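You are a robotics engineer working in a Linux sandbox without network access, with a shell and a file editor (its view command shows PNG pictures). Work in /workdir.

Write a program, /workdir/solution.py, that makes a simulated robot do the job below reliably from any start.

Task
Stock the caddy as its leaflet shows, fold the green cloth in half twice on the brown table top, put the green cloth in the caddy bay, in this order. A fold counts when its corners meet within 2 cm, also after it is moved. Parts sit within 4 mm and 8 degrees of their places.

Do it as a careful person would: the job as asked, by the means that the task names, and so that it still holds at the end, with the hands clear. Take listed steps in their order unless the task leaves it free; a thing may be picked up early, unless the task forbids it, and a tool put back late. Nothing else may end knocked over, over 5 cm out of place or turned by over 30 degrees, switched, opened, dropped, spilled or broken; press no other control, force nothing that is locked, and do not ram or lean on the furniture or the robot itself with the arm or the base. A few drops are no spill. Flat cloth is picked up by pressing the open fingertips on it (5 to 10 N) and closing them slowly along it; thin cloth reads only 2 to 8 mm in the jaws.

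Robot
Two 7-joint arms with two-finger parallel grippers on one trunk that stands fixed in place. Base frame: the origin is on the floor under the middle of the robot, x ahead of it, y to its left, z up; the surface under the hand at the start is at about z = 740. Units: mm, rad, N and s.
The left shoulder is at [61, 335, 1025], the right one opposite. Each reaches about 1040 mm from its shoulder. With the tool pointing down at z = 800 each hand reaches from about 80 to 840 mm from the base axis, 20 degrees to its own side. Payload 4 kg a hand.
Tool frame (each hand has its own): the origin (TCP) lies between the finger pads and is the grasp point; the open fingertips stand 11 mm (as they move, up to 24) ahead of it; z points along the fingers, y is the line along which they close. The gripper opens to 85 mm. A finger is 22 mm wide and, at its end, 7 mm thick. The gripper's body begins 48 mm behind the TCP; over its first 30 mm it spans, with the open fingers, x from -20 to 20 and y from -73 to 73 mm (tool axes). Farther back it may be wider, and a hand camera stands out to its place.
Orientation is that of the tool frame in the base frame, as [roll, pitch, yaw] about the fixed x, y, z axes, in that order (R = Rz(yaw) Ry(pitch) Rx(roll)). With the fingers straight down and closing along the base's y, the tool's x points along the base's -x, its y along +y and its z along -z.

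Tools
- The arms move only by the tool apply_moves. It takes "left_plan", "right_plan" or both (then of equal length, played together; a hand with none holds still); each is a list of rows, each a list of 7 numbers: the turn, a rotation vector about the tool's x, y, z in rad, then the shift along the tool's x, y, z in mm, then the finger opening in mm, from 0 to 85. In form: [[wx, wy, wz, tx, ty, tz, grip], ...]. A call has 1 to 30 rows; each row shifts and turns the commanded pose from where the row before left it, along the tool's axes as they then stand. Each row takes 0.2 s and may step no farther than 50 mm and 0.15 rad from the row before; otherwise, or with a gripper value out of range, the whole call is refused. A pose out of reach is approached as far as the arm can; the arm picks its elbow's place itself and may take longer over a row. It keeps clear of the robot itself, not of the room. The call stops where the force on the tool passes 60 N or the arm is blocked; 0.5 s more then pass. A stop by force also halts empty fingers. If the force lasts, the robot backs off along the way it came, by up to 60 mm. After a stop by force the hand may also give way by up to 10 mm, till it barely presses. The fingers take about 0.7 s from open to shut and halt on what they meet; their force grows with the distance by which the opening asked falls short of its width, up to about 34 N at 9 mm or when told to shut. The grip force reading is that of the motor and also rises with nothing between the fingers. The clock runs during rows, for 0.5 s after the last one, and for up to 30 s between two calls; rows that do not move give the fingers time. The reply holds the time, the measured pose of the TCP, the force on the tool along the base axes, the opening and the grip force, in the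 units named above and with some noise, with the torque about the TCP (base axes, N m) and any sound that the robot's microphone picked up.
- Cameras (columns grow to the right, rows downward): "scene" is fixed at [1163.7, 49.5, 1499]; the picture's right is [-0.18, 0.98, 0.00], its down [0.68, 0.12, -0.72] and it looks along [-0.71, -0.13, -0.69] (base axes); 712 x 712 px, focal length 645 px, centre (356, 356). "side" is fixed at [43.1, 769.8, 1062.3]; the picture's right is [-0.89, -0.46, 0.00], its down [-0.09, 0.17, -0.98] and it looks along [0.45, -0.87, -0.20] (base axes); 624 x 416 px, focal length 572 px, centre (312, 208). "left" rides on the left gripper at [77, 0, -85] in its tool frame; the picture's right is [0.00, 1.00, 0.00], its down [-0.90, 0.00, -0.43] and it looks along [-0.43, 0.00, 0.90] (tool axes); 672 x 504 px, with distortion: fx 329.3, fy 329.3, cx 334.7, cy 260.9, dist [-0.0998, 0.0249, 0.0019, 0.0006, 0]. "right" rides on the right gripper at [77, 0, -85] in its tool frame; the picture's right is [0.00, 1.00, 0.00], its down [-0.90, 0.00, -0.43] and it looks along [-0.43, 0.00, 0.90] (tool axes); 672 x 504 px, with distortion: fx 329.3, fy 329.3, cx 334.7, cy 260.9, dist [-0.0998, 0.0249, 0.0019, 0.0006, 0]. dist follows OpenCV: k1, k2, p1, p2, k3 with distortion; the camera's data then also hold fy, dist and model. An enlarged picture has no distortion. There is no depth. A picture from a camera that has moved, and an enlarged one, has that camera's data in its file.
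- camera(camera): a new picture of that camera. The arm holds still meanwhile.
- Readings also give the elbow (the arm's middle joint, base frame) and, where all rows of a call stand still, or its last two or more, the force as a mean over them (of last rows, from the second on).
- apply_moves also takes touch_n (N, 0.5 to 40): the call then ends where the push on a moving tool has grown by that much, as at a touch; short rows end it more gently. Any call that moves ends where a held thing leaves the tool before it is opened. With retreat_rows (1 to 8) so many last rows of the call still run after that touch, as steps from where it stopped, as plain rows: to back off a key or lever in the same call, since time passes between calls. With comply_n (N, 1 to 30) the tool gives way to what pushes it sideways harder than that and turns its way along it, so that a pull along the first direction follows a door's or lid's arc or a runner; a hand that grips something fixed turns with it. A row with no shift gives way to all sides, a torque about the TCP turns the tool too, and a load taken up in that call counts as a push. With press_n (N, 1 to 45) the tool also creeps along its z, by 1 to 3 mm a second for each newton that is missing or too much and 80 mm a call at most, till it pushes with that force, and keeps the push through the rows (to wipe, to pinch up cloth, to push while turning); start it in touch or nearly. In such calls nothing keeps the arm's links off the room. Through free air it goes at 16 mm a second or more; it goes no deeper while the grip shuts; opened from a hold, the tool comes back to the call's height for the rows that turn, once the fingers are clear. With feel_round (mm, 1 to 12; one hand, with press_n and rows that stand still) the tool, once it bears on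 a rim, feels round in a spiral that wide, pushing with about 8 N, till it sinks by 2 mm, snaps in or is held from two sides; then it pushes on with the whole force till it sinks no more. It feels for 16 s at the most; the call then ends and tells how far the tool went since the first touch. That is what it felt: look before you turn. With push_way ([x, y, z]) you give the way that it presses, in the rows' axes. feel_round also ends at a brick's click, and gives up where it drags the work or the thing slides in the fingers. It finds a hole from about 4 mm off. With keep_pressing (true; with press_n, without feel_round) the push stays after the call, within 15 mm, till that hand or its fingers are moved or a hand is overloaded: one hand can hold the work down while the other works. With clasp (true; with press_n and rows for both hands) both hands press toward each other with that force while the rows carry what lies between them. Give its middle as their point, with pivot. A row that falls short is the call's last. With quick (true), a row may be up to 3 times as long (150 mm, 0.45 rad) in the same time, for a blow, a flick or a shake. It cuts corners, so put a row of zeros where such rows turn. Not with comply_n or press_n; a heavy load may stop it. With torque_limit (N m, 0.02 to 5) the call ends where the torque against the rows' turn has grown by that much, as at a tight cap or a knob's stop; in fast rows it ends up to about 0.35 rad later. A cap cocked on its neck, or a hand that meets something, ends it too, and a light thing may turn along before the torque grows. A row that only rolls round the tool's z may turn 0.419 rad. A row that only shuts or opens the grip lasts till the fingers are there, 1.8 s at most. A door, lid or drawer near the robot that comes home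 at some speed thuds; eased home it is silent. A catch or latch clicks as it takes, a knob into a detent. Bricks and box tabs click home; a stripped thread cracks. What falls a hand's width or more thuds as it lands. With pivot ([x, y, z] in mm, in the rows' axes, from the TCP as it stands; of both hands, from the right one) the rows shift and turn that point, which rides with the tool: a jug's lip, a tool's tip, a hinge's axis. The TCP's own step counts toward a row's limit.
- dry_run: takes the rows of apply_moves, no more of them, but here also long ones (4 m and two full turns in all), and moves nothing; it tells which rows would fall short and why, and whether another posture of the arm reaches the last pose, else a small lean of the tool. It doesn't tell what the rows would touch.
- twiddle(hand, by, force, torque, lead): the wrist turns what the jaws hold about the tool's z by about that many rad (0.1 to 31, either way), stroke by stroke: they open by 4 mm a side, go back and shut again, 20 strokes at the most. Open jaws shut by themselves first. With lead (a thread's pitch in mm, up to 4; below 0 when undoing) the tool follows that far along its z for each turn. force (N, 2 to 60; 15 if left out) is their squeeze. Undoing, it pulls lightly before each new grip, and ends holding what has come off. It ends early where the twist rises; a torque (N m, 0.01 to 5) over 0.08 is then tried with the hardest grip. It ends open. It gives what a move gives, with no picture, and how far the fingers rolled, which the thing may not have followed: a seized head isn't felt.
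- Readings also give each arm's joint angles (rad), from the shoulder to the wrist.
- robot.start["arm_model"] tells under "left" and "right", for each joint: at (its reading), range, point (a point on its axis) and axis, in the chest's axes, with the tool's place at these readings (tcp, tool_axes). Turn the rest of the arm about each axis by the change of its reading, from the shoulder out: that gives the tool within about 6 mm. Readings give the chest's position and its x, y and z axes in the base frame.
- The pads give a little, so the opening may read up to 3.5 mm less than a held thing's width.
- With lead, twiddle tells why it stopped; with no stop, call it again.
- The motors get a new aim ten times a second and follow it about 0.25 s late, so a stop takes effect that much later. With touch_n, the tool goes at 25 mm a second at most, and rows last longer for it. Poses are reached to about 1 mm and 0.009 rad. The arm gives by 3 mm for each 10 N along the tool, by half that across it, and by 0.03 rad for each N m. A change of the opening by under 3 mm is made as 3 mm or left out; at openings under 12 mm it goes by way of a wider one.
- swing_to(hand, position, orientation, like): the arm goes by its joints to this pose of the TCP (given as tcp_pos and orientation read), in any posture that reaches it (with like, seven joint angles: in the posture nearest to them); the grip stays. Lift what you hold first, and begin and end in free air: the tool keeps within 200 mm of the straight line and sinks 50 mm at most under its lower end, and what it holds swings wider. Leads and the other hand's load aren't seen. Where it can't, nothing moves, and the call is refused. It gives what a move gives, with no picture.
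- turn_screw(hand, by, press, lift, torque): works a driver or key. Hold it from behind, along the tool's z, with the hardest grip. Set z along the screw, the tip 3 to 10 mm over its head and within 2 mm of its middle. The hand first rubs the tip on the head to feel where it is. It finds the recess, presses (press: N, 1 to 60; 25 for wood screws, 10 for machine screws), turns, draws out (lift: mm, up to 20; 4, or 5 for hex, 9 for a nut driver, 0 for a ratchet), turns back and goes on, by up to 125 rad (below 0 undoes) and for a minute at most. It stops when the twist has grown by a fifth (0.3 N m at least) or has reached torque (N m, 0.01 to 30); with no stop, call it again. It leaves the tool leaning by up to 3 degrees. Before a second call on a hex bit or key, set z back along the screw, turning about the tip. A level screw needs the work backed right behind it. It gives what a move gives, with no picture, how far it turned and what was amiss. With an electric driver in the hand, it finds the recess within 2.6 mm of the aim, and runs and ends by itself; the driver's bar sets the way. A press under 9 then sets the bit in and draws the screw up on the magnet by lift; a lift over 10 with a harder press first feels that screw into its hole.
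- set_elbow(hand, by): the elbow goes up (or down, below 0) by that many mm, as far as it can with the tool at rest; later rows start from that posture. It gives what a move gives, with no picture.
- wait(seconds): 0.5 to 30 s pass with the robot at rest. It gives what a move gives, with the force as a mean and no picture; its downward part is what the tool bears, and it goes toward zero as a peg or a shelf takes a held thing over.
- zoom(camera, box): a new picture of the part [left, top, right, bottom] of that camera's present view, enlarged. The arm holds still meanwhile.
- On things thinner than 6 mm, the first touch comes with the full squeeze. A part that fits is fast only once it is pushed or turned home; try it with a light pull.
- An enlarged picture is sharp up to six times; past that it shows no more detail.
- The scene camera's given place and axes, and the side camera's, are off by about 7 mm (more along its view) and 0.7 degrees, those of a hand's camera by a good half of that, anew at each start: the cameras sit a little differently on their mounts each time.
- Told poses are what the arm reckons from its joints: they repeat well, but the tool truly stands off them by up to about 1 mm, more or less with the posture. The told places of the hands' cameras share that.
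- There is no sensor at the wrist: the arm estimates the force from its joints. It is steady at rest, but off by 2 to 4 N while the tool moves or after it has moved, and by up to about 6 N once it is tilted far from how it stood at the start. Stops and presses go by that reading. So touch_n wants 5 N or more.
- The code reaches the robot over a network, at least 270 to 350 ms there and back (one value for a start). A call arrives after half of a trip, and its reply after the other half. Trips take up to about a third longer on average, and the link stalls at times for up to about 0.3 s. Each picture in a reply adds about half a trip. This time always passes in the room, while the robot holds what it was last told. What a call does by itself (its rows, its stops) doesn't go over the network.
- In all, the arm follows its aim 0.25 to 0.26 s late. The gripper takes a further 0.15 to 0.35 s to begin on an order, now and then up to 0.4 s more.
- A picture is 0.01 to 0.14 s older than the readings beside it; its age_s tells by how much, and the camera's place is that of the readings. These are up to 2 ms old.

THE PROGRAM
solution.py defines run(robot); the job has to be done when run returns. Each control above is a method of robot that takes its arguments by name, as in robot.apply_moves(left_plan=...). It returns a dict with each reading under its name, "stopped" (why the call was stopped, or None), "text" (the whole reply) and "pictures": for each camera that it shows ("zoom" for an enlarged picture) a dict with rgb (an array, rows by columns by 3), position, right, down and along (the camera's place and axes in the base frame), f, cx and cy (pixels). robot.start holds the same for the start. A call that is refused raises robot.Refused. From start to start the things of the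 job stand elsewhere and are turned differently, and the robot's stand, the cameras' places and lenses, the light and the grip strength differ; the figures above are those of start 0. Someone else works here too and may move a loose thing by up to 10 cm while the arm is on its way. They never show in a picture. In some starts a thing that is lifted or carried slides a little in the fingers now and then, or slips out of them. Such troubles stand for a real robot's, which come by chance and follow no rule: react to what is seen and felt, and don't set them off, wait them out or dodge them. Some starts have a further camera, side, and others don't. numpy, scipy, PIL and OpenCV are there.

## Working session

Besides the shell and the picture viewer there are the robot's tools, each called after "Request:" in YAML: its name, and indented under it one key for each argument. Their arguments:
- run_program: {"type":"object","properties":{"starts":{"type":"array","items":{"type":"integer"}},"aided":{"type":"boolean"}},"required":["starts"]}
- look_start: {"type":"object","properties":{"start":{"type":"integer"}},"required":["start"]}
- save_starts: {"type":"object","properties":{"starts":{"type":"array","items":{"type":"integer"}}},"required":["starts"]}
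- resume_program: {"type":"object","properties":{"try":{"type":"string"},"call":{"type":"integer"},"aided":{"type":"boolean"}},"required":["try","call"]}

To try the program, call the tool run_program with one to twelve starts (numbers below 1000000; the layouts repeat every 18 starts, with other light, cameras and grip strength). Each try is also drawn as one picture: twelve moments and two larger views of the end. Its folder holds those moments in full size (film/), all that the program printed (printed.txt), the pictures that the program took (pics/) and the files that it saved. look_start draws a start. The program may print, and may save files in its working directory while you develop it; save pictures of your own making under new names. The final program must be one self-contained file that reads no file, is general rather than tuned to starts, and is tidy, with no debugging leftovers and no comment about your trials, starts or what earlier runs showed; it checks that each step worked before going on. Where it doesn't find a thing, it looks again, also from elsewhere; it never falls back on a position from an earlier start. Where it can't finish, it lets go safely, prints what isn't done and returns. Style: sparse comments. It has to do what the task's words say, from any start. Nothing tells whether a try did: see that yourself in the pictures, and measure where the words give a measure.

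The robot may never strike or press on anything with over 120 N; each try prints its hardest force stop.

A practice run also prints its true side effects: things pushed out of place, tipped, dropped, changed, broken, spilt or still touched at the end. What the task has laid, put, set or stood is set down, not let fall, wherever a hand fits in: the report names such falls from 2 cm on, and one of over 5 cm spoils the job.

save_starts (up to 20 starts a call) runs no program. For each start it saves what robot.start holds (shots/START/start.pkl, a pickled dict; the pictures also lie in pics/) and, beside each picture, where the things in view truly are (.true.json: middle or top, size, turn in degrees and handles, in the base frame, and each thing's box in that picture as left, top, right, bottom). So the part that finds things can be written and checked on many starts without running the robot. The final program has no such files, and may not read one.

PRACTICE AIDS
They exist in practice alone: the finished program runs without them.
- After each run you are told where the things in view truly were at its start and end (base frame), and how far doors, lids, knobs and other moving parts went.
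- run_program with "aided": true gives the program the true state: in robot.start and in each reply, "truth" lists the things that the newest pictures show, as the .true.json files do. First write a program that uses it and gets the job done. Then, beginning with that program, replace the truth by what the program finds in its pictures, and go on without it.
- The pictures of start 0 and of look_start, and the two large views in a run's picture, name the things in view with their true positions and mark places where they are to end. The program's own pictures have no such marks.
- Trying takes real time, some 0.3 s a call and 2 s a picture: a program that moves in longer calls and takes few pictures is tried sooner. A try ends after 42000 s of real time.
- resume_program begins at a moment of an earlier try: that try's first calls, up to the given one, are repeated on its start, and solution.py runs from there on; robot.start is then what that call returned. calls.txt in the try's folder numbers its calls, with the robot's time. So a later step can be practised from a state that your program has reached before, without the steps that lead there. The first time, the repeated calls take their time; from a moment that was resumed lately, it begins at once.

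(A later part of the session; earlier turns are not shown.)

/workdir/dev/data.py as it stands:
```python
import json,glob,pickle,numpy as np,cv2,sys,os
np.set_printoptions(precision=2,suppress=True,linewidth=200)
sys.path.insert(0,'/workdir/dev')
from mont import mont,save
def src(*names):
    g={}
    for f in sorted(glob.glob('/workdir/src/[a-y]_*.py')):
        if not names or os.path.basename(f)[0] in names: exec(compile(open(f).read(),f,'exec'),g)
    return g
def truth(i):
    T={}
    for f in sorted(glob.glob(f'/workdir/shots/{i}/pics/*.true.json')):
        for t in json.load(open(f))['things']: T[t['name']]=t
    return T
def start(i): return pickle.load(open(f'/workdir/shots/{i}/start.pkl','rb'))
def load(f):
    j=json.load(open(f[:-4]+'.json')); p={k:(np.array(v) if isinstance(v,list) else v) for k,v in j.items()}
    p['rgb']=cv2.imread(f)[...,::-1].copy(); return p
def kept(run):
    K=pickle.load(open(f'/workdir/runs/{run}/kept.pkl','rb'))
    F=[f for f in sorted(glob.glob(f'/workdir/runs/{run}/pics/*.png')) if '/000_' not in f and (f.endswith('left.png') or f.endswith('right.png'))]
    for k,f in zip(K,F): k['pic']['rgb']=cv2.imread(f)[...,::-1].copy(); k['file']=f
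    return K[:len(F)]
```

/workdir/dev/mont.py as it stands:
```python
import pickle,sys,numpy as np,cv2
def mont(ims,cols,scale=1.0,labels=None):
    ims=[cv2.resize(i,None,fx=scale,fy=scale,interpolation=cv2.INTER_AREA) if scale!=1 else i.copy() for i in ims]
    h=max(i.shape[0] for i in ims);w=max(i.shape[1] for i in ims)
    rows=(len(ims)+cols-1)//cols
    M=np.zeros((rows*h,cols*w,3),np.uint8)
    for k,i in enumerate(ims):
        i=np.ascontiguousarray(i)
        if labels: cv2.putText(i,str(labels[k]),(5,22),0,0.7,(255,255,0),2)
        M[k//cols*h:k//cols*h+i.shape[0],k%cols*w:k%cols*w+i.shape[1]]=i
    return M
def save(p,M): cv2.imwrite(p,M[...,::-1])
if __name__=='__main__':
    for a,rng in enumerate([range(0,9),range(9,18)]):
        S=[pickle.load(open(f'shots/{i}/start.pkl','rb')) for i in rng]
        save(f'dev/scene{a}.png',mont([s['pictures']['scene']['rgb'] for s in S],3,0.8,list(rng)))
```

```bash
cd /workdir; sed -n 12,31p runs/013_start39/log.txt | cut -c1-150; echo; sed -n '21,25p;26,28p;53,90p' runs/013_start45/log.txt | grep -v "spot\|STOP" | cut -c1-130; echo; grep -h "in hand\|held" runs/013_start{37,38,41,43,48,49,50,51,53}/log.txt | awk 'NR%2{a=$0;next}{print a, $0}' | sed 's/  */ /g; s/in hand//; s/held//' | cut -c1-120; grep -c "down True" runs/013_*/log.txt | cut -d_ -f2 | tr '\n' ' '
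```

```text
  caddy [-0.7  0.4 -0. ]
  down False [-0.5  0.3 -0.3] [-0.6  0.1 -3.2]
   sits 1.00 [-0.6  0.8  0.8] filler pic 7 err [-1.1  0.9  0.8] tilt 0 t 50.4
   measure 0.92 0.92 roller pic 8 err [ 1.  -0.1  0. ] tilt 0 t 56.0
   measure 0.63 0.92 roller pic 9 err [1.2 0.6 0. ] tilt 0 t 57.5
grip roller sleeve 34.4 21.2 lean [-0.3  0.   0. ] yaw 3.14
   measure 0.38 0.69 roller pic 10 err [0.8 0.2 0. ] tilt 0 t 63.7
  in hand [ 0.8 -0.  -0.2] [-0.1  0.5 -0. ] 1.0 34.4
   held roller pic 11 err [ 0.7 -0.5 -0.4] tilt 0 t 68.1
  caddy None
  in hand [ 1.7  0.  -0.3] [-0.1  1.  -0. ] 0.97 34.4
   held roller pic 15 err [ 0.1 -0.1 -0.4] tilt 0 t 86.3
  caddy None
  in hand [ 0.9 -0.  -0.2] [-0.1  0.6 -0. ] 0.89 34.4
   held roller pic 19 err [ 0.4 -1.4  0.1] tilt 0 t 104.7
  caddy None
  in hand [ 3.5  0.  -0.2] [-0.4  2.9 -0.1] 0.95 33.2
   held roller pic 23 err [ 0.1 -3.5  0.8] tilt 2 t 123.2
  caddy None
STOP stopped in row 18 (right hand): the held thing left the tool; the commanded pose is now the measured one

  caddy [0.1 0.4 0. ]
  down False [0.1 0.8 0.7] [ 0.2 -1.2  1.2]
   sits 0.98 [ 0.   0.2 -0.2] roller pic 12 err [-0.3 -1.2 -0.2] tilt 0 t 68.3
   measure 0.92 0.86 stain  pic 13 err [-0.7 -1.2  0. ] tilt 0 t 71.2
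   measure 0.87 0.90 stain  pic 14 err [-0.5 -1.4  0. ] tilt 0 t 72.9
grip stain bottle 28.5 20.2 lean [-0. -0.  0.] yaw 3.4
   measure 0.00 0.83 stain  pic 15 err [-0.5 -1.5  0. ] tilt 0 t 78.4
  in hand [ 7.1  0.  13. ] [-0.2 -5.9 -0.3] 0.59 28.5
  down True [ 1.2 -0.2 13.8] [-0.2  0.6  0.1]
  felt [ 0.  -3.5 -4.5]
   sits 1.00 [-5.1  2.2 -1.1] stain  pic 34 err [-2.   1.2 -1.1] tilt 0 t 169.2
   measure 0.53 0.55 stain  pic 38 err [-0.5  5.3 16. ] tilt 0 t 182.8
   measure 0.40 0.62 stain  pic 39 err [ 2.5  6.4 16. ] tilt 0 t 184.2
grip stain bottle 28.8 19.8 lean [-0. -0.  0.] yaw 4.45
   measure 0.00 -0.10 stain  pic 40 err [ 1.5  6.4 16. ] tilt 1 t 189.7
  in hand [ 0.9 -0.  13. ] [-0.2 -5.9 -0.3] 0.89 28.8
   held stain  pic 41 err [-0.2  8.2  2.6] tilt 0 t 191.7
  caddy [-3.8  0.7  0. ]
  in hand [-0.5  0.   0.5] [ 0.   0.2 -0. ] 0.89 28.8
   held stain  pic 42 err [-0.5  3.5  2.3] tilt 6 t 194.1
  caddy [-3.8  0.7  0. ]
  down True [ 0.5  0.7 17.3] [ 1.2 -0.7  1.5]
  felt [ 1.1 -0.7 15.9]
  in hand [7.2 0.1 8.6] [-0.5 -6.2 -0.4] 0.74 28.8
   held stain  pic 43 err [ 0.4  9.5 -9.1] tilt 4 t 215.8
  caddy [ 3.2 -2.2  0. ]
  in hand [ 0.5  0.  -0.3] [-0.2 -0.4  0. ] 0.65 28.8
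   held stain  pic 44 err [  2.3   3.9 -10. ] tilt 5 t 219.0
  caddy [ 3.4 -3.4  0. ]
  down True [-0.4  0.3  5.9] [ 0.6 -0.4  1. ]
  felt [  0.7   3.1 -10.6]
   sits 0.97 [-2.7 -2.6 -3. ] stain  pic 45 err [-1.  -3.3 -3. ] tilt 0 t 238.2
stocked t 238.2 wall 1223
cloth [-4.4  0.9 -2.9 -2.   1.1 -1.   0.4  2.7] [ 0.7  2.3 -4.3 -0.  -0.3 -0.1]
plan 0.0 [-150.  360. -746.] [503.3  39.4   0. ] 417.4315042223898
  unmoved 6048 1.0 0.0
  unmoved 6393 0.99760664 0.0
pinch left [558.8 260.2 765.5] F [ 2.1 -0.4  6.5] w 2.9 2.5
pinch right [623.  -27.5 765.9] F [0.6 0.1 6.7] w 3.2 3.2
fold1 [[629, -155, 741], [631, -145, 742], [646, 219, 743], [647, 211, 743]] [ 10   8 366 364 374 356] 757.0 0.54 t 285.2 wall 160
strip 55747 [-153.6   23.7   -1.9    2.5    1.1   -1.2 -148.4   12. ]

  [ 0.6 -0. -0.4] [-0.4 0.3 -0. ] 0.97 48.4  filler pic 6 err [ 0.5 -1.6 0.5] tilt 0 t 42.3
  [ 0.3 -0. -0.1] [-0.1 -0. 0. ] 0.87 34.4  roller pic 11 err [0.8 0. 0.3] tilt 0 t 64.9
  [ 0.4 -0. -0.8] [ 0. -0. -0.] 0.89 28.8  stain pic 16 err [-0.3 0.5 -0.3] tilt 0 t 88.4
  [-0.2 0. -0. ] [-0.2 0.3 -0. ] 1.07 48.7  filler pic 6 err [-0.4 0.4 -0.5] tilt 0 t 43.1
  [ 0.8 -0. -0.3] [ 0.4 0.3 -0. ] 0.89 34.7  roller pic 11 err [-0.7 0.3 0.5] tilt 0 t 72.8
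  [-0.2 0. 0.3] [0. 0.1 0. ] 1.0 28.8  stain pic 16 err [-1. 1. -0.2] tilt 0 t 99.2
  [ 0.1 0. -0.1] [-0. 0. -0.] 1.0 48.4  filler pic 6 err [ 0.8 -0.1 0.2] tilt 1 t 42.4
  [ 0.7 0. -0.3] [-0.4 -0.1 -0. ] 0.95 34.9  roller pic 11 err [ 1.5 -0.3 -0. ] tilt 0 t 62.8
  [-0.6 -0. 0.7] [-0. -0. -0.] 1.0 28.8  stain pic 16 err [ 0.4 0.6 -0.3] tilt 0 t 86.2
  [ 0.4 -0. -0.4] [ 0. -0. -0.] 1.0 48.2  filler pic 6 err [-0.1 1. 0. ] tilt 0 t 42.9
  [-0.1 -0. -0. ] [ 0. 0. -0.] 0.84 34.9  roller pic 11 err [ 1.8 0.1 -0.1] tilt 0 t 64.1
  [-0.3 0. -0.3] [-0. 0.4 -0. ] 0.86 28.8  stain pic 16 err [1.2 0.5 0.4] tilt 0 t 88.1
  [-0. -0. -0.2] [ 0.2 -0.2 -0. ] 0.97 48.8  filler pic 6 err [-1.5 1.6 0.5] tilt 1 t 42.8
  [ 0.2 -0. -0.3] [-0.1 0. -0. ] 0.97 34.3  roller pic 11 err [-0.7 0.8 0.9] tilt 1 t 63.9
  [-0.7 0. 0.7] [0. 0. 0.] 0.85 28.7  stain pic 16 err [-0.8 -0.4 0.5] tilt 0 t 88.5
  [-0. 0. 0.1] [ 0. -0. 0.] 1.0 48.4  filler pic 6 err [ 0.2 1. -0.1] tilt 0 t 41.0
  [ 0.2 -0. -0.2] [-0.1 0. 0. ] 0.92 34.8  roller pic 11 err [-0.1 1.9 -0.4] tilt 0 t 62.1
  [ 0.3 0. -0.3] [-0. -0.1 -0. ] 1.0 28.8  stain pic 16 err [-1. 0.4 -0.5] tilt 0 t 85.6
  [-0.4 0. 0.2] [ 0.2 -0.2 -0. ] 0.97 48.4  filler pic 6 err [-0.8 -0.8 -0.3] tilt 0 t 43.6
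STOP stopped in row 12 (right hand): the  thing left the tool; the commanded pose is now the measured one MISHAP a move 
  [ 0.5 0. -0.4] [-0.3 0. 0. ] 0.92 34.8  roller pic 18 err [ 0.3 -1. -0.6] tilt 1 t 92.1
  [-0.5 -0. 0.8] [-0. -0.1 -0. ] 0.92 28.4  stain pic 23 err [-0.5 -0.6 -0.1] tilt 0 t 115.2
  [-0.2 -0. 0. ] [-0.2 0.2 -0. ] 1.0 48.4  filler pic 6 err [-1.1 -0.4 -0.2] tilt 0 t 42.0
  [0.2 0. 0.6] [-0. 0. 0.] 0.73 33.5  roller pic 11 err [-0.4 0.2 0.6] tilt 0 t 66.2
  [0.6 0. 1.8] [-0. -0.4 0. ] 0.93 28.4  stain pic 16 err [0.4 0.7 1.5] tilt 0 t 93.8
  [-0.4 -0. -0. ] [ 0.5 -0.5 -0. ] 1.0 48.8  filler pic 6 err [-0. -0.4 -0.6] tilt 0 t 40.6
  [0.2 0. 0. ] [-0.2 -0. -0. ] 1.0 34.8  roller pic 11 err [ 0.7 -0.8 -0.6] tilt 0 t 61.8
  [-0.7 0. 1.1] [ 0. 0. -0.] 0.88 28.8  stain pic 16 err [ 0.2 -0.4 0. ] tilt 0 t 86.2
start37/log.txt:0 start38/log.txt:0 start39/log.txt:0 start40/log.txt:0 start41/log.txt:0 start43/log.txt:0 start45/log.txt:3 start48/log.txt:0 start49/log.txt:0 start50/log.txt:0 start51/log.txt:0 start53/log.txt:0 
```

```bash
cd /workdir/dev; cat > t19.py <<'E'
from data import *
I=[];L=[]
for st,idx in ((39,(10,11,14,15,17)),(40,(12,13,14,15,16)),(45,(15,16,17,18,22))):
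    K=kept(f'013_start{st}')
    for j in idx:
        I.append(K[j]['pic']['rgb'][30:430,110:560].copy()); L.append(f'{st}:{j}')
save('a.png',mont(I,5,0.8,L))
E
python3 t19.py
```

```text
(no output)
```

View /workdir/dev/a.png

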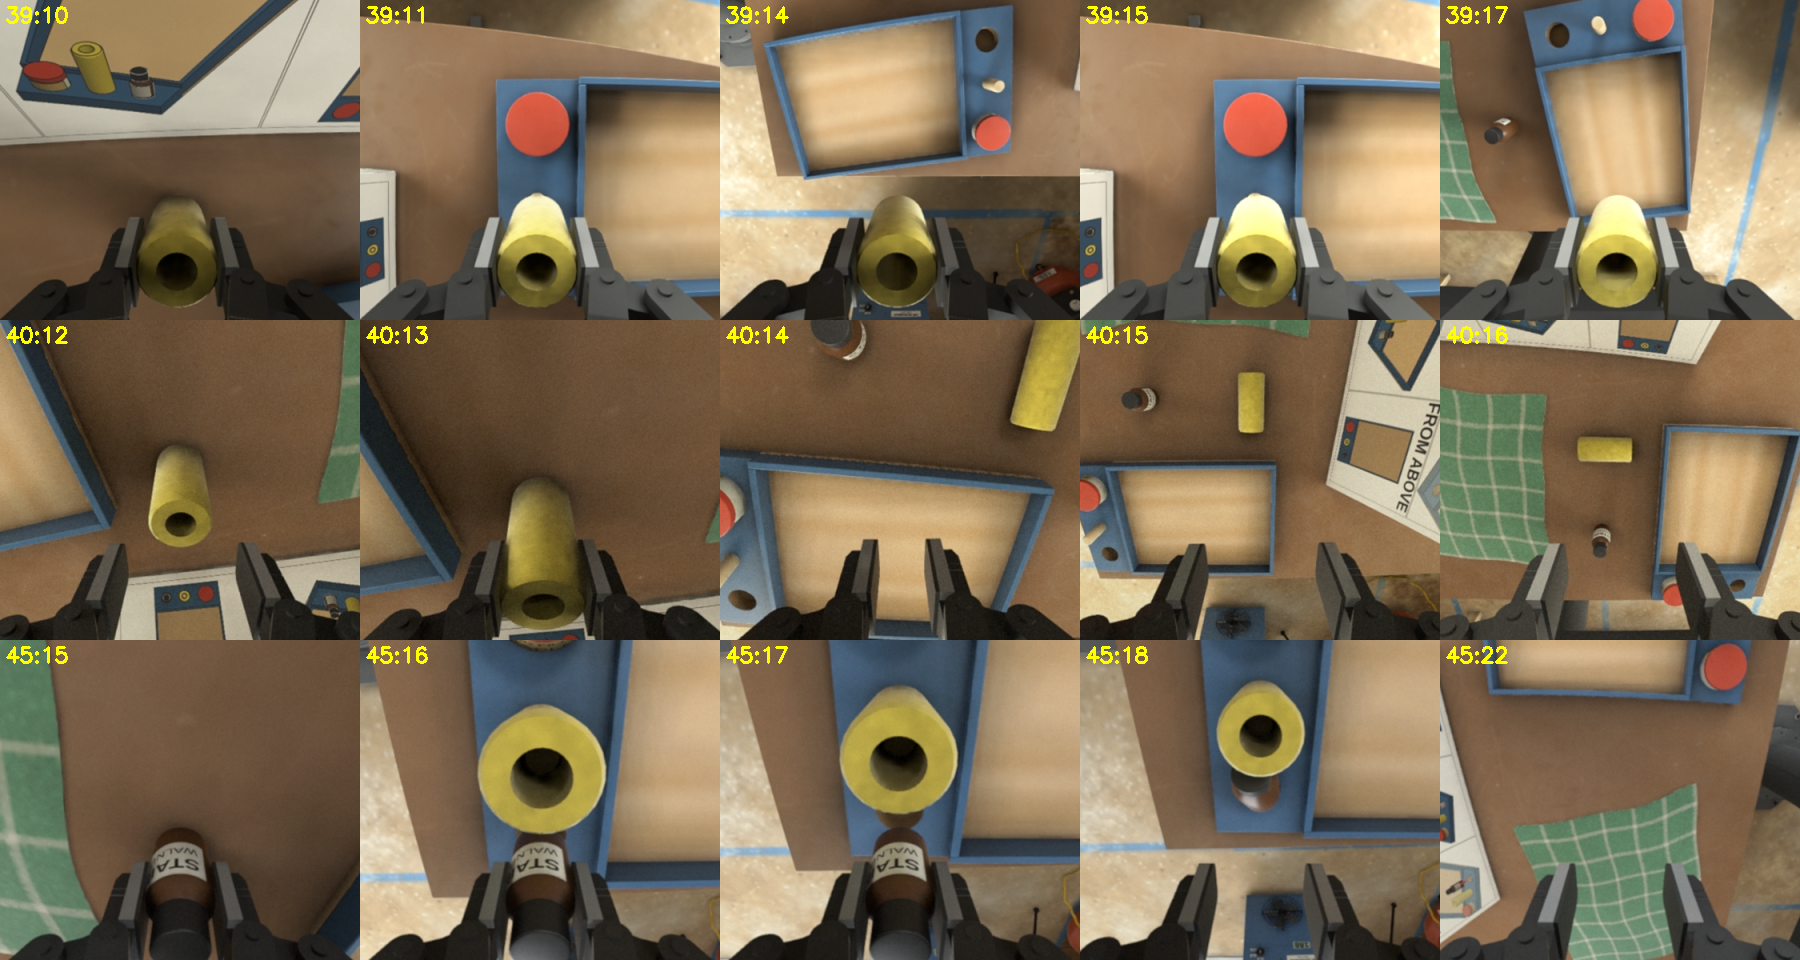

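```bash
cd /workdir && ls && wc -l src/*.py && cat src/a_head.py src/b_view.py
```

```text
__pycache__
dev
pics
runs
shots
solution.py
src
start0
   57 src/a_head.py
  118 src/b_view.py
   95 src/c_caddy.py
  102 src/d_parts.py
  108 src/d_sheet.py
  181 src/e_arm.py
  259 src/f_stock.py
  131 src/g_fold.py
 1051 total
"""Stocks the caddy, folds the green cloth twice and lays it in the caddy's bay."""
import cv2
import numpy as np
from scipy.optimize import least_squares
from scipy.spatial.transform import Rotation

X, Y, Z = np.eye(3)
TABLE = 740.0
HANDS = ('left', 'right')


class Failed(Exception):
    """The job cannot go on."""


class Mishap(Failed):
    """A step went wrong, and may be tried again."""


def at(p, z):
    return np.array([p[0], p[1], z], float)


def unit(v):
    return v / np.linalg.norm(v)


def dist(p, q):
    return float(np.hypot(p[0] - q[0], p[1] - q[1]))


def heading(angle):
    return np.array([np.cos(angle), np.sin(angle), 0.0])


def angle_of(v):
    return float(np.arctan2(v[1], v[0]))


def wrap(angle, period=2 * np.pi):
    return (angle + period / 2) % period - period / 2


def rotation(vector):
    return cv2.Rodrigues(np.array(vector, float))[0]


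def ring(n):
    a = np.arange(n) * 2 * np.pi / n
    return np.c_[np.cos(a), np.sin(a), 0 * a]


def tip_reach(grip):
    """How far the fingertips stand ahead of the TCP at this opening."""
    return float(np.interp(grip, [0, 15, 30, 40, 50, 55, 71, 85], [24, 23.9, 23.3, 22.1, 20.6, 19.8, 15.8, 11]))


# ---------------------------------------------------------------- pictures

# Colours, told by log(red / green), log(blue / green) and the log of the brightness against the picture's median.
TONES = {
    'red': lambda a, b, light: (a + b > 0.24) & (a > 0.4),
    'yellow': lambda a, b, light: (2 * a + b < -0.08) & (a > -0.08) & (b < -0.22),
    'grey': lambda a, b, light: (b - a > -0.3) & (b - a < 0.2) & (b > -0.2) & (a > -0.13) & (light < 0.05),
    'blue': lambda a, b, light: (b - a > 0.27) & (b > 0.08),
    'green': lambda a, b, light: (a < -0.04) & (a + b < -0.17),
}
CONTRASTS = {'red': (1, -1.75, 0.75), 'yellow': (-0.6, 1.5, -1), 'grey': (-1, 0, 1), 'blue': (-1, 0, 1)}
MOUNT_SPREAD = np.array([3, 3, 7, 0.005, 0.005, 0.005])


class View:
    """A picture with its camera. `mount` is the camera's shift and turn from its told place."""

    def __init__(self, picture, mount=None, grip=None):
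        self.rgb = picture['rgb'].astype(np.float32)
        self.told = np.array(picture['position'], float)
        self.axes = np.array([picture['right'], picture['down'], picture['along']], float).T
        self.focal = np.array([picture['f'], picture.get('fy', picture['f'])], float)
        self.centre = np.array([picture['cx'], picture['cy']], float)
        self.lens = np.array(picture.get('dist', np.zeros(5)), float)
        self.mount = np.zeros(6) if mount is None else mount
        self.grip = grip
        r, g, b = np.log(cv2.GaussianBlur(self.rgb, (0, 0), 0.8) + 4).transpose(2, 0, 1)
        self.hues, self.shades, self.tones = (r - g, b - g, g - np.median(g)), 40 * np.log(self.rgb + 10), {}

    def pose(self, mount=None):
        mount = self.mount if mount is None else mount
        return self.told + self.axes @ mount[:3], self.axes @ rotation(mount[3:])

    @property
    def eye(self):
        return self.pose()[0]

    def local(self, points):
        eye, axes = self.pose()
        return (np.asarray(points, float) - eye) @ axes

    def project(self, points):
        d = self.local(points)
        depth = np.maximum(d[..., 2], 1.0)
        x, y = d[..., 0] / depth, d[..., 1] / depth
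        k1, k2, p1, p2, k3 = self.lens
        r = np.minimum(x * x + y * y, 3.0)
        x, y = x * k + 2 * p1 * x * y + p2 * (r + 2 * x * x), y * k + p1 * (r + 2 * y * y) + 2 * p2 * x * y
        return np.stack([x, y], -1) * self.focal + self.centre

    def ray(self, pixel):
        """The point one unit ahead of the camera, in its frame, that this pixel shows."""
        matrix = np.array([[self.focal[0], 0, self.centre[0]], [0, self.focal[1], self.centre[1]], [0, 0, 1]])
        return np.append(cv2.undistortPoints(np.array([[pixel]], float), matrix, self.lens), 1.0)

    def sample(self, points, image=None):
        """The picture's values at a two-dimensional array of points."""
        uv = np.clip(self.project(points) - 0.5, -9, 9999).astype(np.float32)
        return cv2.remap(self.rgb if image is None else image, uv, None, cv2.INTER_LINEAR,
                         borderMode=cv2.BORDER_REPLICATE)

    def shows(self, points):
        """Which points lie in the picture and not behind the hand's own fingers."""
        uv = self.project(points)
        seen = np.all((uv > 2) & (uv < np.array(self.rgb.shape[1::-1]) - 2), -1)
        if self.grip is not None:
            d = self.local(points)
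            inward = np.maximum(0.902 * d[..., 1] + 0.431 * d[..., 2], 1e-6)
            for gap in (64, 90):
                y = np.abs(d[..., 0]) * gap / inward
                z = (0.902 * d[..., 2] - 0.431 * d[..., 1]) * gap / inward - 85
                outer = self.grip / 2 + np.interp(z, [-45, -10, 10], [48, 30, 19])
                seen &= ~((z < tip_reach(self.grip) + 4) & (y > self.grip / 2 - 5) & (y < outer) | (z < -38))
        return seen

    def lift(self, local, z, mount=None):
        """Where the rays through points in the camera's frame meet the height z."""
        eye, axes = self.pose(mount)
        rays = local @ axes.T
        return eye + rays * ((z - eye[2]) / rays[..., 2])[..., None]

    def tone(self, name):
        """Mask of the pixels that have the named colour."""
        if name not in self.tones:
            self.tones[name] = TONES[name](*self.hues).astype(np.float32)
        return self.tones[name]

    def contrast(self, name):
        """A grey picture in which the named colour is bright against what surrounds it."""
        return self.rgb @ np.array(CONTRASTS[name], np.float32)

    def edges(self, points, normals, image, reach, least):
        """Finds along each normal where a grey `image` falls, or a colour one changes, most steeply.

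        Gives the hits and which of them are sound."""
        def fall(a, b):
            return a - b if image.ndim == 2 else np.linalg.norm(a - b, axis=-1)

        steps = np.linspace(-reach, reach, 41)
        line = points[:, None] + steps[:, None] * normals[:, None]
        values = cv2.GaussianBlur(self.sample(line, image), (9, 1), 1.6)
        slope = fall(values[:, :-2], values[:, 2:])
        best = np.clip(np.argmax(slope, 1), 1, 37)
        rows = np.arange(len(points))
        before, peak, after = (slope[rows, best + k] for k in (-1, 0, 1))
        nudge = np.clip((after - before) / (2 * np.maximum(2 * peak - before - after, 1e-6)), -1, 1)
        hits = points + ((best + nudge - 19) * reach / 20)[:, None] * normals
        drop = fall(values[rows, np.maximum(best - 7, 0)], values[rows, np.minimum(best + 9, 40)])
        return hits, (drop > least) & (best > 1) & (best < 37) & self.shows(hits)


def grid(low, high, pitch, z):
    """Points of a level grid, indexed [x, y]."""
    x, y = np.meshgrid(np.arange(low[0], high[0], pitch), np.arange(low[1], high[1], pitch), indexing='ij')
    return np.stack([x, y, np.full(x.shape, float(z))], -1)
```

```bash
cd /workdir && cat src/c_caddy.py src/d_parts.py
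```

```text
# ---------------------------------------------------------------- the caddy

class Caddy:
    """The caddy's place. Its own x runs from the block with the holes toward the bay."""
    HALF = (162.5, 100.0)
    BAY = (-86.8, 157.0, 94.4)
    FLOOR, BLOCK, RIM, PEG_TOP = 746.0, 762.0, 770.0, 807.0
    HOLES = ((-127.6, 60.1, 24.4), (-127.6, -62.0, 15.5))
    PEG = (-127.3, -6.0)

    def __init__(self, x, y, turn):
        self.pose = np.array([x, y, turn], float)
        self.centre = np.array([x, y, 0.0])
        self.axes = rotation([0, 0, turn])

    def point(self, x, y, z):
        return self.centre + self.axes @ [x, y, z]

    def own(self, points):
        return (np.asarray(points) - self.centre) @ self.axes

    @property
    def bay(self):
        return self.point((self.BAY[0] + self.BAY[1]) / 2, 0, self.FLOOR)

    def floor(self, point):
        """The height of what bears a thing at this place."""
        x, y, _ = self.own(point)
        return TABLE if max(abs([x, y] / np.array(self.HALF))) > 1 else self.BLOCK if x < self.BAY[0] else self.FLOOR

    def outline(self, view):
        """Points on the border of the blue paint as the camera sees it, with their outward normals."""
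        (length, width), (near, far, inner) = self.HALF, self.BAY
        sides = [((-length, -85), (-length, 85), (-1, 0), self.BLOCK), ((length, -85), (length, 85), (1, 0), self.RIM),
                 ((near, -70), (near, 70), (1, 0), self.RIM), ((far, -70), (far, 70), (-1, 0), self.RIM)]
        for s in (1, -1):
            sides += [((-75, s * width), (150, s * width), (0, s), self.RIM),
                      ((-155, s * width), (-105, s * width), (0, s), self.BLOCK),
                      ((-65, s * inner), (135, s * inner), (0, -s), self.RIM)]
        rows = [[*p, *n, top, self.FLOOR] for a, b, n, top in sides for p in np.linspace(a, b, 12)]
        rows += [[x + r * n[0], y + r * n[1], -n[0], -n[1], self.BLOCK, self.BLOCK]
                 for x, y, r in self.HOLES for n in ring(32)]
        rows = np.array(rows)
        points, normals = rows[:, :2] @ self.axes.T[:2] + self.centre, rows[:, 2:4] @ self.axes.T[:2]
        facing = ((view.told - points) * normals).sum(1) > 0
        points[:, 2] = np.where(facing, rows[:, 5], rows[:, 4])
        return points + normals * view.local(points)[:, 2:] * 0.2 / view.focal[0], normals


def spot_caddy(views):
    """Matches the caddy's plan against the blue in the pictures."""
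    cells = grid((200, -750), (1050, 600), 4, 764)
    blue = sum(v.sample(cells, v.tone('blue')) * v.shows(cells) for v in views).astype(np.float32)
    patch = grid((-216, -216), (217, 217), 4, 0)
    best = (0, None)
    for turn in np.arange(0, 2 * np.pi, 0.06):
        x, y = np.moveaxis(Caddy(0, 0, turn).own(patch)[..., :2], -1, 0)
        outside = np.maximum(abs(x) - Caddy.HALF[0], abs(y) - Caddy.HALF[1])
        paint = (outside < 4) & ((outside > -11) | (x < Caddy.BAY[0]))
        kernel = paint - 0.6 * (~paint & (outside < 22))
        score = cv2.filter2D(blue, -1, (kernel / paint.sum()).astype(np.float32), borderType=cv2.BORDER_CONSTANT)
        k = np.unravel_index(np.argmax(score), score.shape)
        if score[k] > best[0]:
            best = (score[k], Caddy(*cells[k][:2], turn))
    return best[1] if best[0] > 0.3 else None


def fit_caddy(caddy, views, reaches=(8, 4, 3), mount=None):
    """Snaps the caddy to the pictures' edges, and with it the camera's `mount` if given. None if it won't fit."""
    free = 3 if mount is None else 9
    images = [v.contrast('blue') for v in views]
    for reach in reaches:
        found, expected = [], 0
        for view, image in zip(views, images):
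            points, normals = caddy.outline(view)
            hits, sound = view.edges(points, normals, image, reach, 18)
            expected += view.shows(points).sum()
            found.append((view, view.local(hits[sound]), caddy.own(points[sound]), normals[sound] @ caddy.axes))
        if sum(len(f[1]) for f in found) < 30:
            return None

        def misses(x):
            trial, shift = Caddy(*x[:3]), None if mount is None else x[3:]
            return np.concatenate([((trial.own(v.lift(rays, p[:, 2], shift)) - p) * n).sum(1)
                                   for v, rays, p, n in found] + [x[3:] / MOUNT_SPREAD[:free - 3]] * 4)

        start = caddy.pose if mount is None else np.r_[caddy.pose, mount]
        fit = least_squares(misses, start, loss='cauchy', f_scale=reach / 6,
                            x_scale=np.r_[3, 3, 0.02, MOUNT_SPREAD][:free])
        caddy = Caddy(*fit.x[:3])
        if mount is not None:
            mount[:] = fit.x[3:]
    return caddy if (abs(fit.fun) < 1.2).sum() > 0.45 * expected else None


# ---------------------------------------------------------------- the parts

class Part:
    """A round part. Its mark is the cylinder (colour, radius, from and to what height) by which it is seen."""

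    def __init__(self, name, radius, height, mark, hold, seat):
        self.name, self.radius, self.height = name, radius, height
        self.tone, self.mark = mark[0], mark[1:]
        self.hold, self.seat = hold, seat
        self.entry = Caddy.PEG_TOP if seat[2] == Caddy.BLOCK else Caddy.BLOCK
        self.foot, self.axis, self.in_camera, self.seated = None, Z, None, False

    def rims(self, foot, axis, mark=None):
        radius, low, high = mark or self.mark
        a = unit(np.cross(axis, X if abs(axis[0]) < 0.7 else Y))
        rim = radius * ring(48) @ np.array([a, np.cross(axis, a), axis])
        return np.r_[foot + low * axis + rim, foot + high * axis + rim]


def leaflet_parts():
    """The parts in the order of the leaflet's steps, each with its seat in the caddy."""
    return [Part('filler tub', 24.5, 42, ('red', 24.4, 34.2, 41.7), 25, (*Caddy.HOLES[0][:2], Caddy.FLOOR)),
            Part('roller sleeve', 17, 76, ('yellow', 16.7, 1.7, 76.1), 44, (*Caddy.PEG, Caddy.BLOCK)),
            Part('stain bottle', 14.5, 66, ('grey', 10.4, 51.3, 66), 24, (*Caddy.HOLES[1][:2], Caddy.FLOOR))]


def fit_part(view, part, placing, spread, reaches=(5, 2.5, 1.5)):
    """Fits the mark's silhouette; placing(x) gives (foot, axis). Gives them and the share of the edge that agrees."""
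    ways, axes, x = ring(60), view.pose()[1], np.zeros(len(spread))

    def extremes(x):
        rims = part.rims(*placing(x))
        d = view.local(rims)
        out = d / d[:, 2:] @ ways.T
        return rims[out.argmax(0)], out.max(0), d[:, 2].mean()

    for reach in reaches:
        points, _, depth = extremes(x)
        # The glossy cap has no steady colour of its own: close by, any edge will do.
        image = view.shades if part.tone == 'grey' and reach <= 3 else view.contrast(part.tone)
        hits, sound = view.edges(points, ways @ axes.T, image, reach, 7)
        if sound.sum() < 12:
            return (*placing(x), 0.0)
        d = view.local(hits)
        seen = (d / d[:, 2:] * ways).sum(1)
        fit = least_squares(lambda x: np.r_[((extremes(x)[1] - seen) * depth)[sound], x / spread], x,
                            loss='cauchy', f_scale=reach / 5, x_scale=spread)
        x = fit.x
    agree = (abs(fit.fun[:sound.sum()]) < 0.5 + depth / 500).sum() / max(view.shows(points).sum(), 24)
    return (*placing(x), agree)


def silhouette(view, part, foot, axis):
    return cv2.convexHull(view.project(part.rims(foot, axis)).astype(np.float32))


def guess_part(view, part, floor):
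    """Poses (foot, axis), standing or lying, that would explain a blob of the mark's colour."""
    mask = cv2.morphologyEx(view.tone(part.tone).astype(np.uint8), cv2.MORPH_OPEN, np.ones((3, 3)))
    middle = (part.mark[1] + part.mark[2]) / 2
    for contour in cv2.findContours(mask, cv2.RETR_EXTERNAL, cv2.CHAIN_APPROX_SIMPLE)[0]:
        blob = cv2.convexHull(contour).astype(np.float32) + 0.5
        m = cv2.moments(blob)
        if m['m00'] < 40 or cv2.contourArea(contour) < 0.5 * m['m00']:
            continue
        ray = view.ray([m['m10'] / m['m00'], m['m01'] / m['m00']])
        for axis in [Z, *ring(24)]:
            rise = middle if axis[2] else part.radius
            centre = view.lift(ray, floor(view.lift(ray, TABLE + rise)) + rise)
            if not (250 < centre[0] < 1050 and abs(centre[1]) < 750 and view.shows(centre)):
                break
            shape = silhouette(view, part, centre - middle * axis, axis)
            common = cv2.intersectConvexConvex(shape, blob)[0]
            if common > 0.5 * (cv2.contourArea(shape) + m['m00'] - common):
                yield centre - middle * axis, axis


def evidence(view, part, foot, axis):
    """How much more of the mark's colour the picture has inside its silhouette than just round it."""
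    if not view.shows(foot + axis * part.mark[2]):
        return 0.0
    shape = silhouette(view, part, foot, axis)[:, 0] - 0.5
    low = np.maximum(shape.min(0).astype(int) - 12, 0)
    high = shape.max(0).astype(int) + 13
    colour = view.tone(part.tone)[low[1]:high[1], low[0]:high[0]]
    inside = cv2.fillConvexPoly(np.zeros(colour.shape, np.uint8), ((shape - low) * 16).astype(np.int32), 1, shift=4)
    around = cv2.dilate(inside, np.ones((17, 17))) > cv2.dilate(inside, np.ones((3, 3)))
    return float(colour[inside > 0].mean() - 1.5 * colour[around].mean()) if around.any() else 0.0


def spot_part(views, part, floor):
    """The pose (foot, axis) on which two pictures from different places agree best, or None."""
    best = (0.45, None)
    for view in views:
        for pose in guess_part(view, part, floor):
            scores = sorted(evidence(v, part, *pose) for v in views)
            score = (scores[-1] + 2 * scores[-2]) / 3 - (0 if pose[1][2] else 0.06)
            if score > best[0]:
                best = (score, pose)
    return best[1]
```

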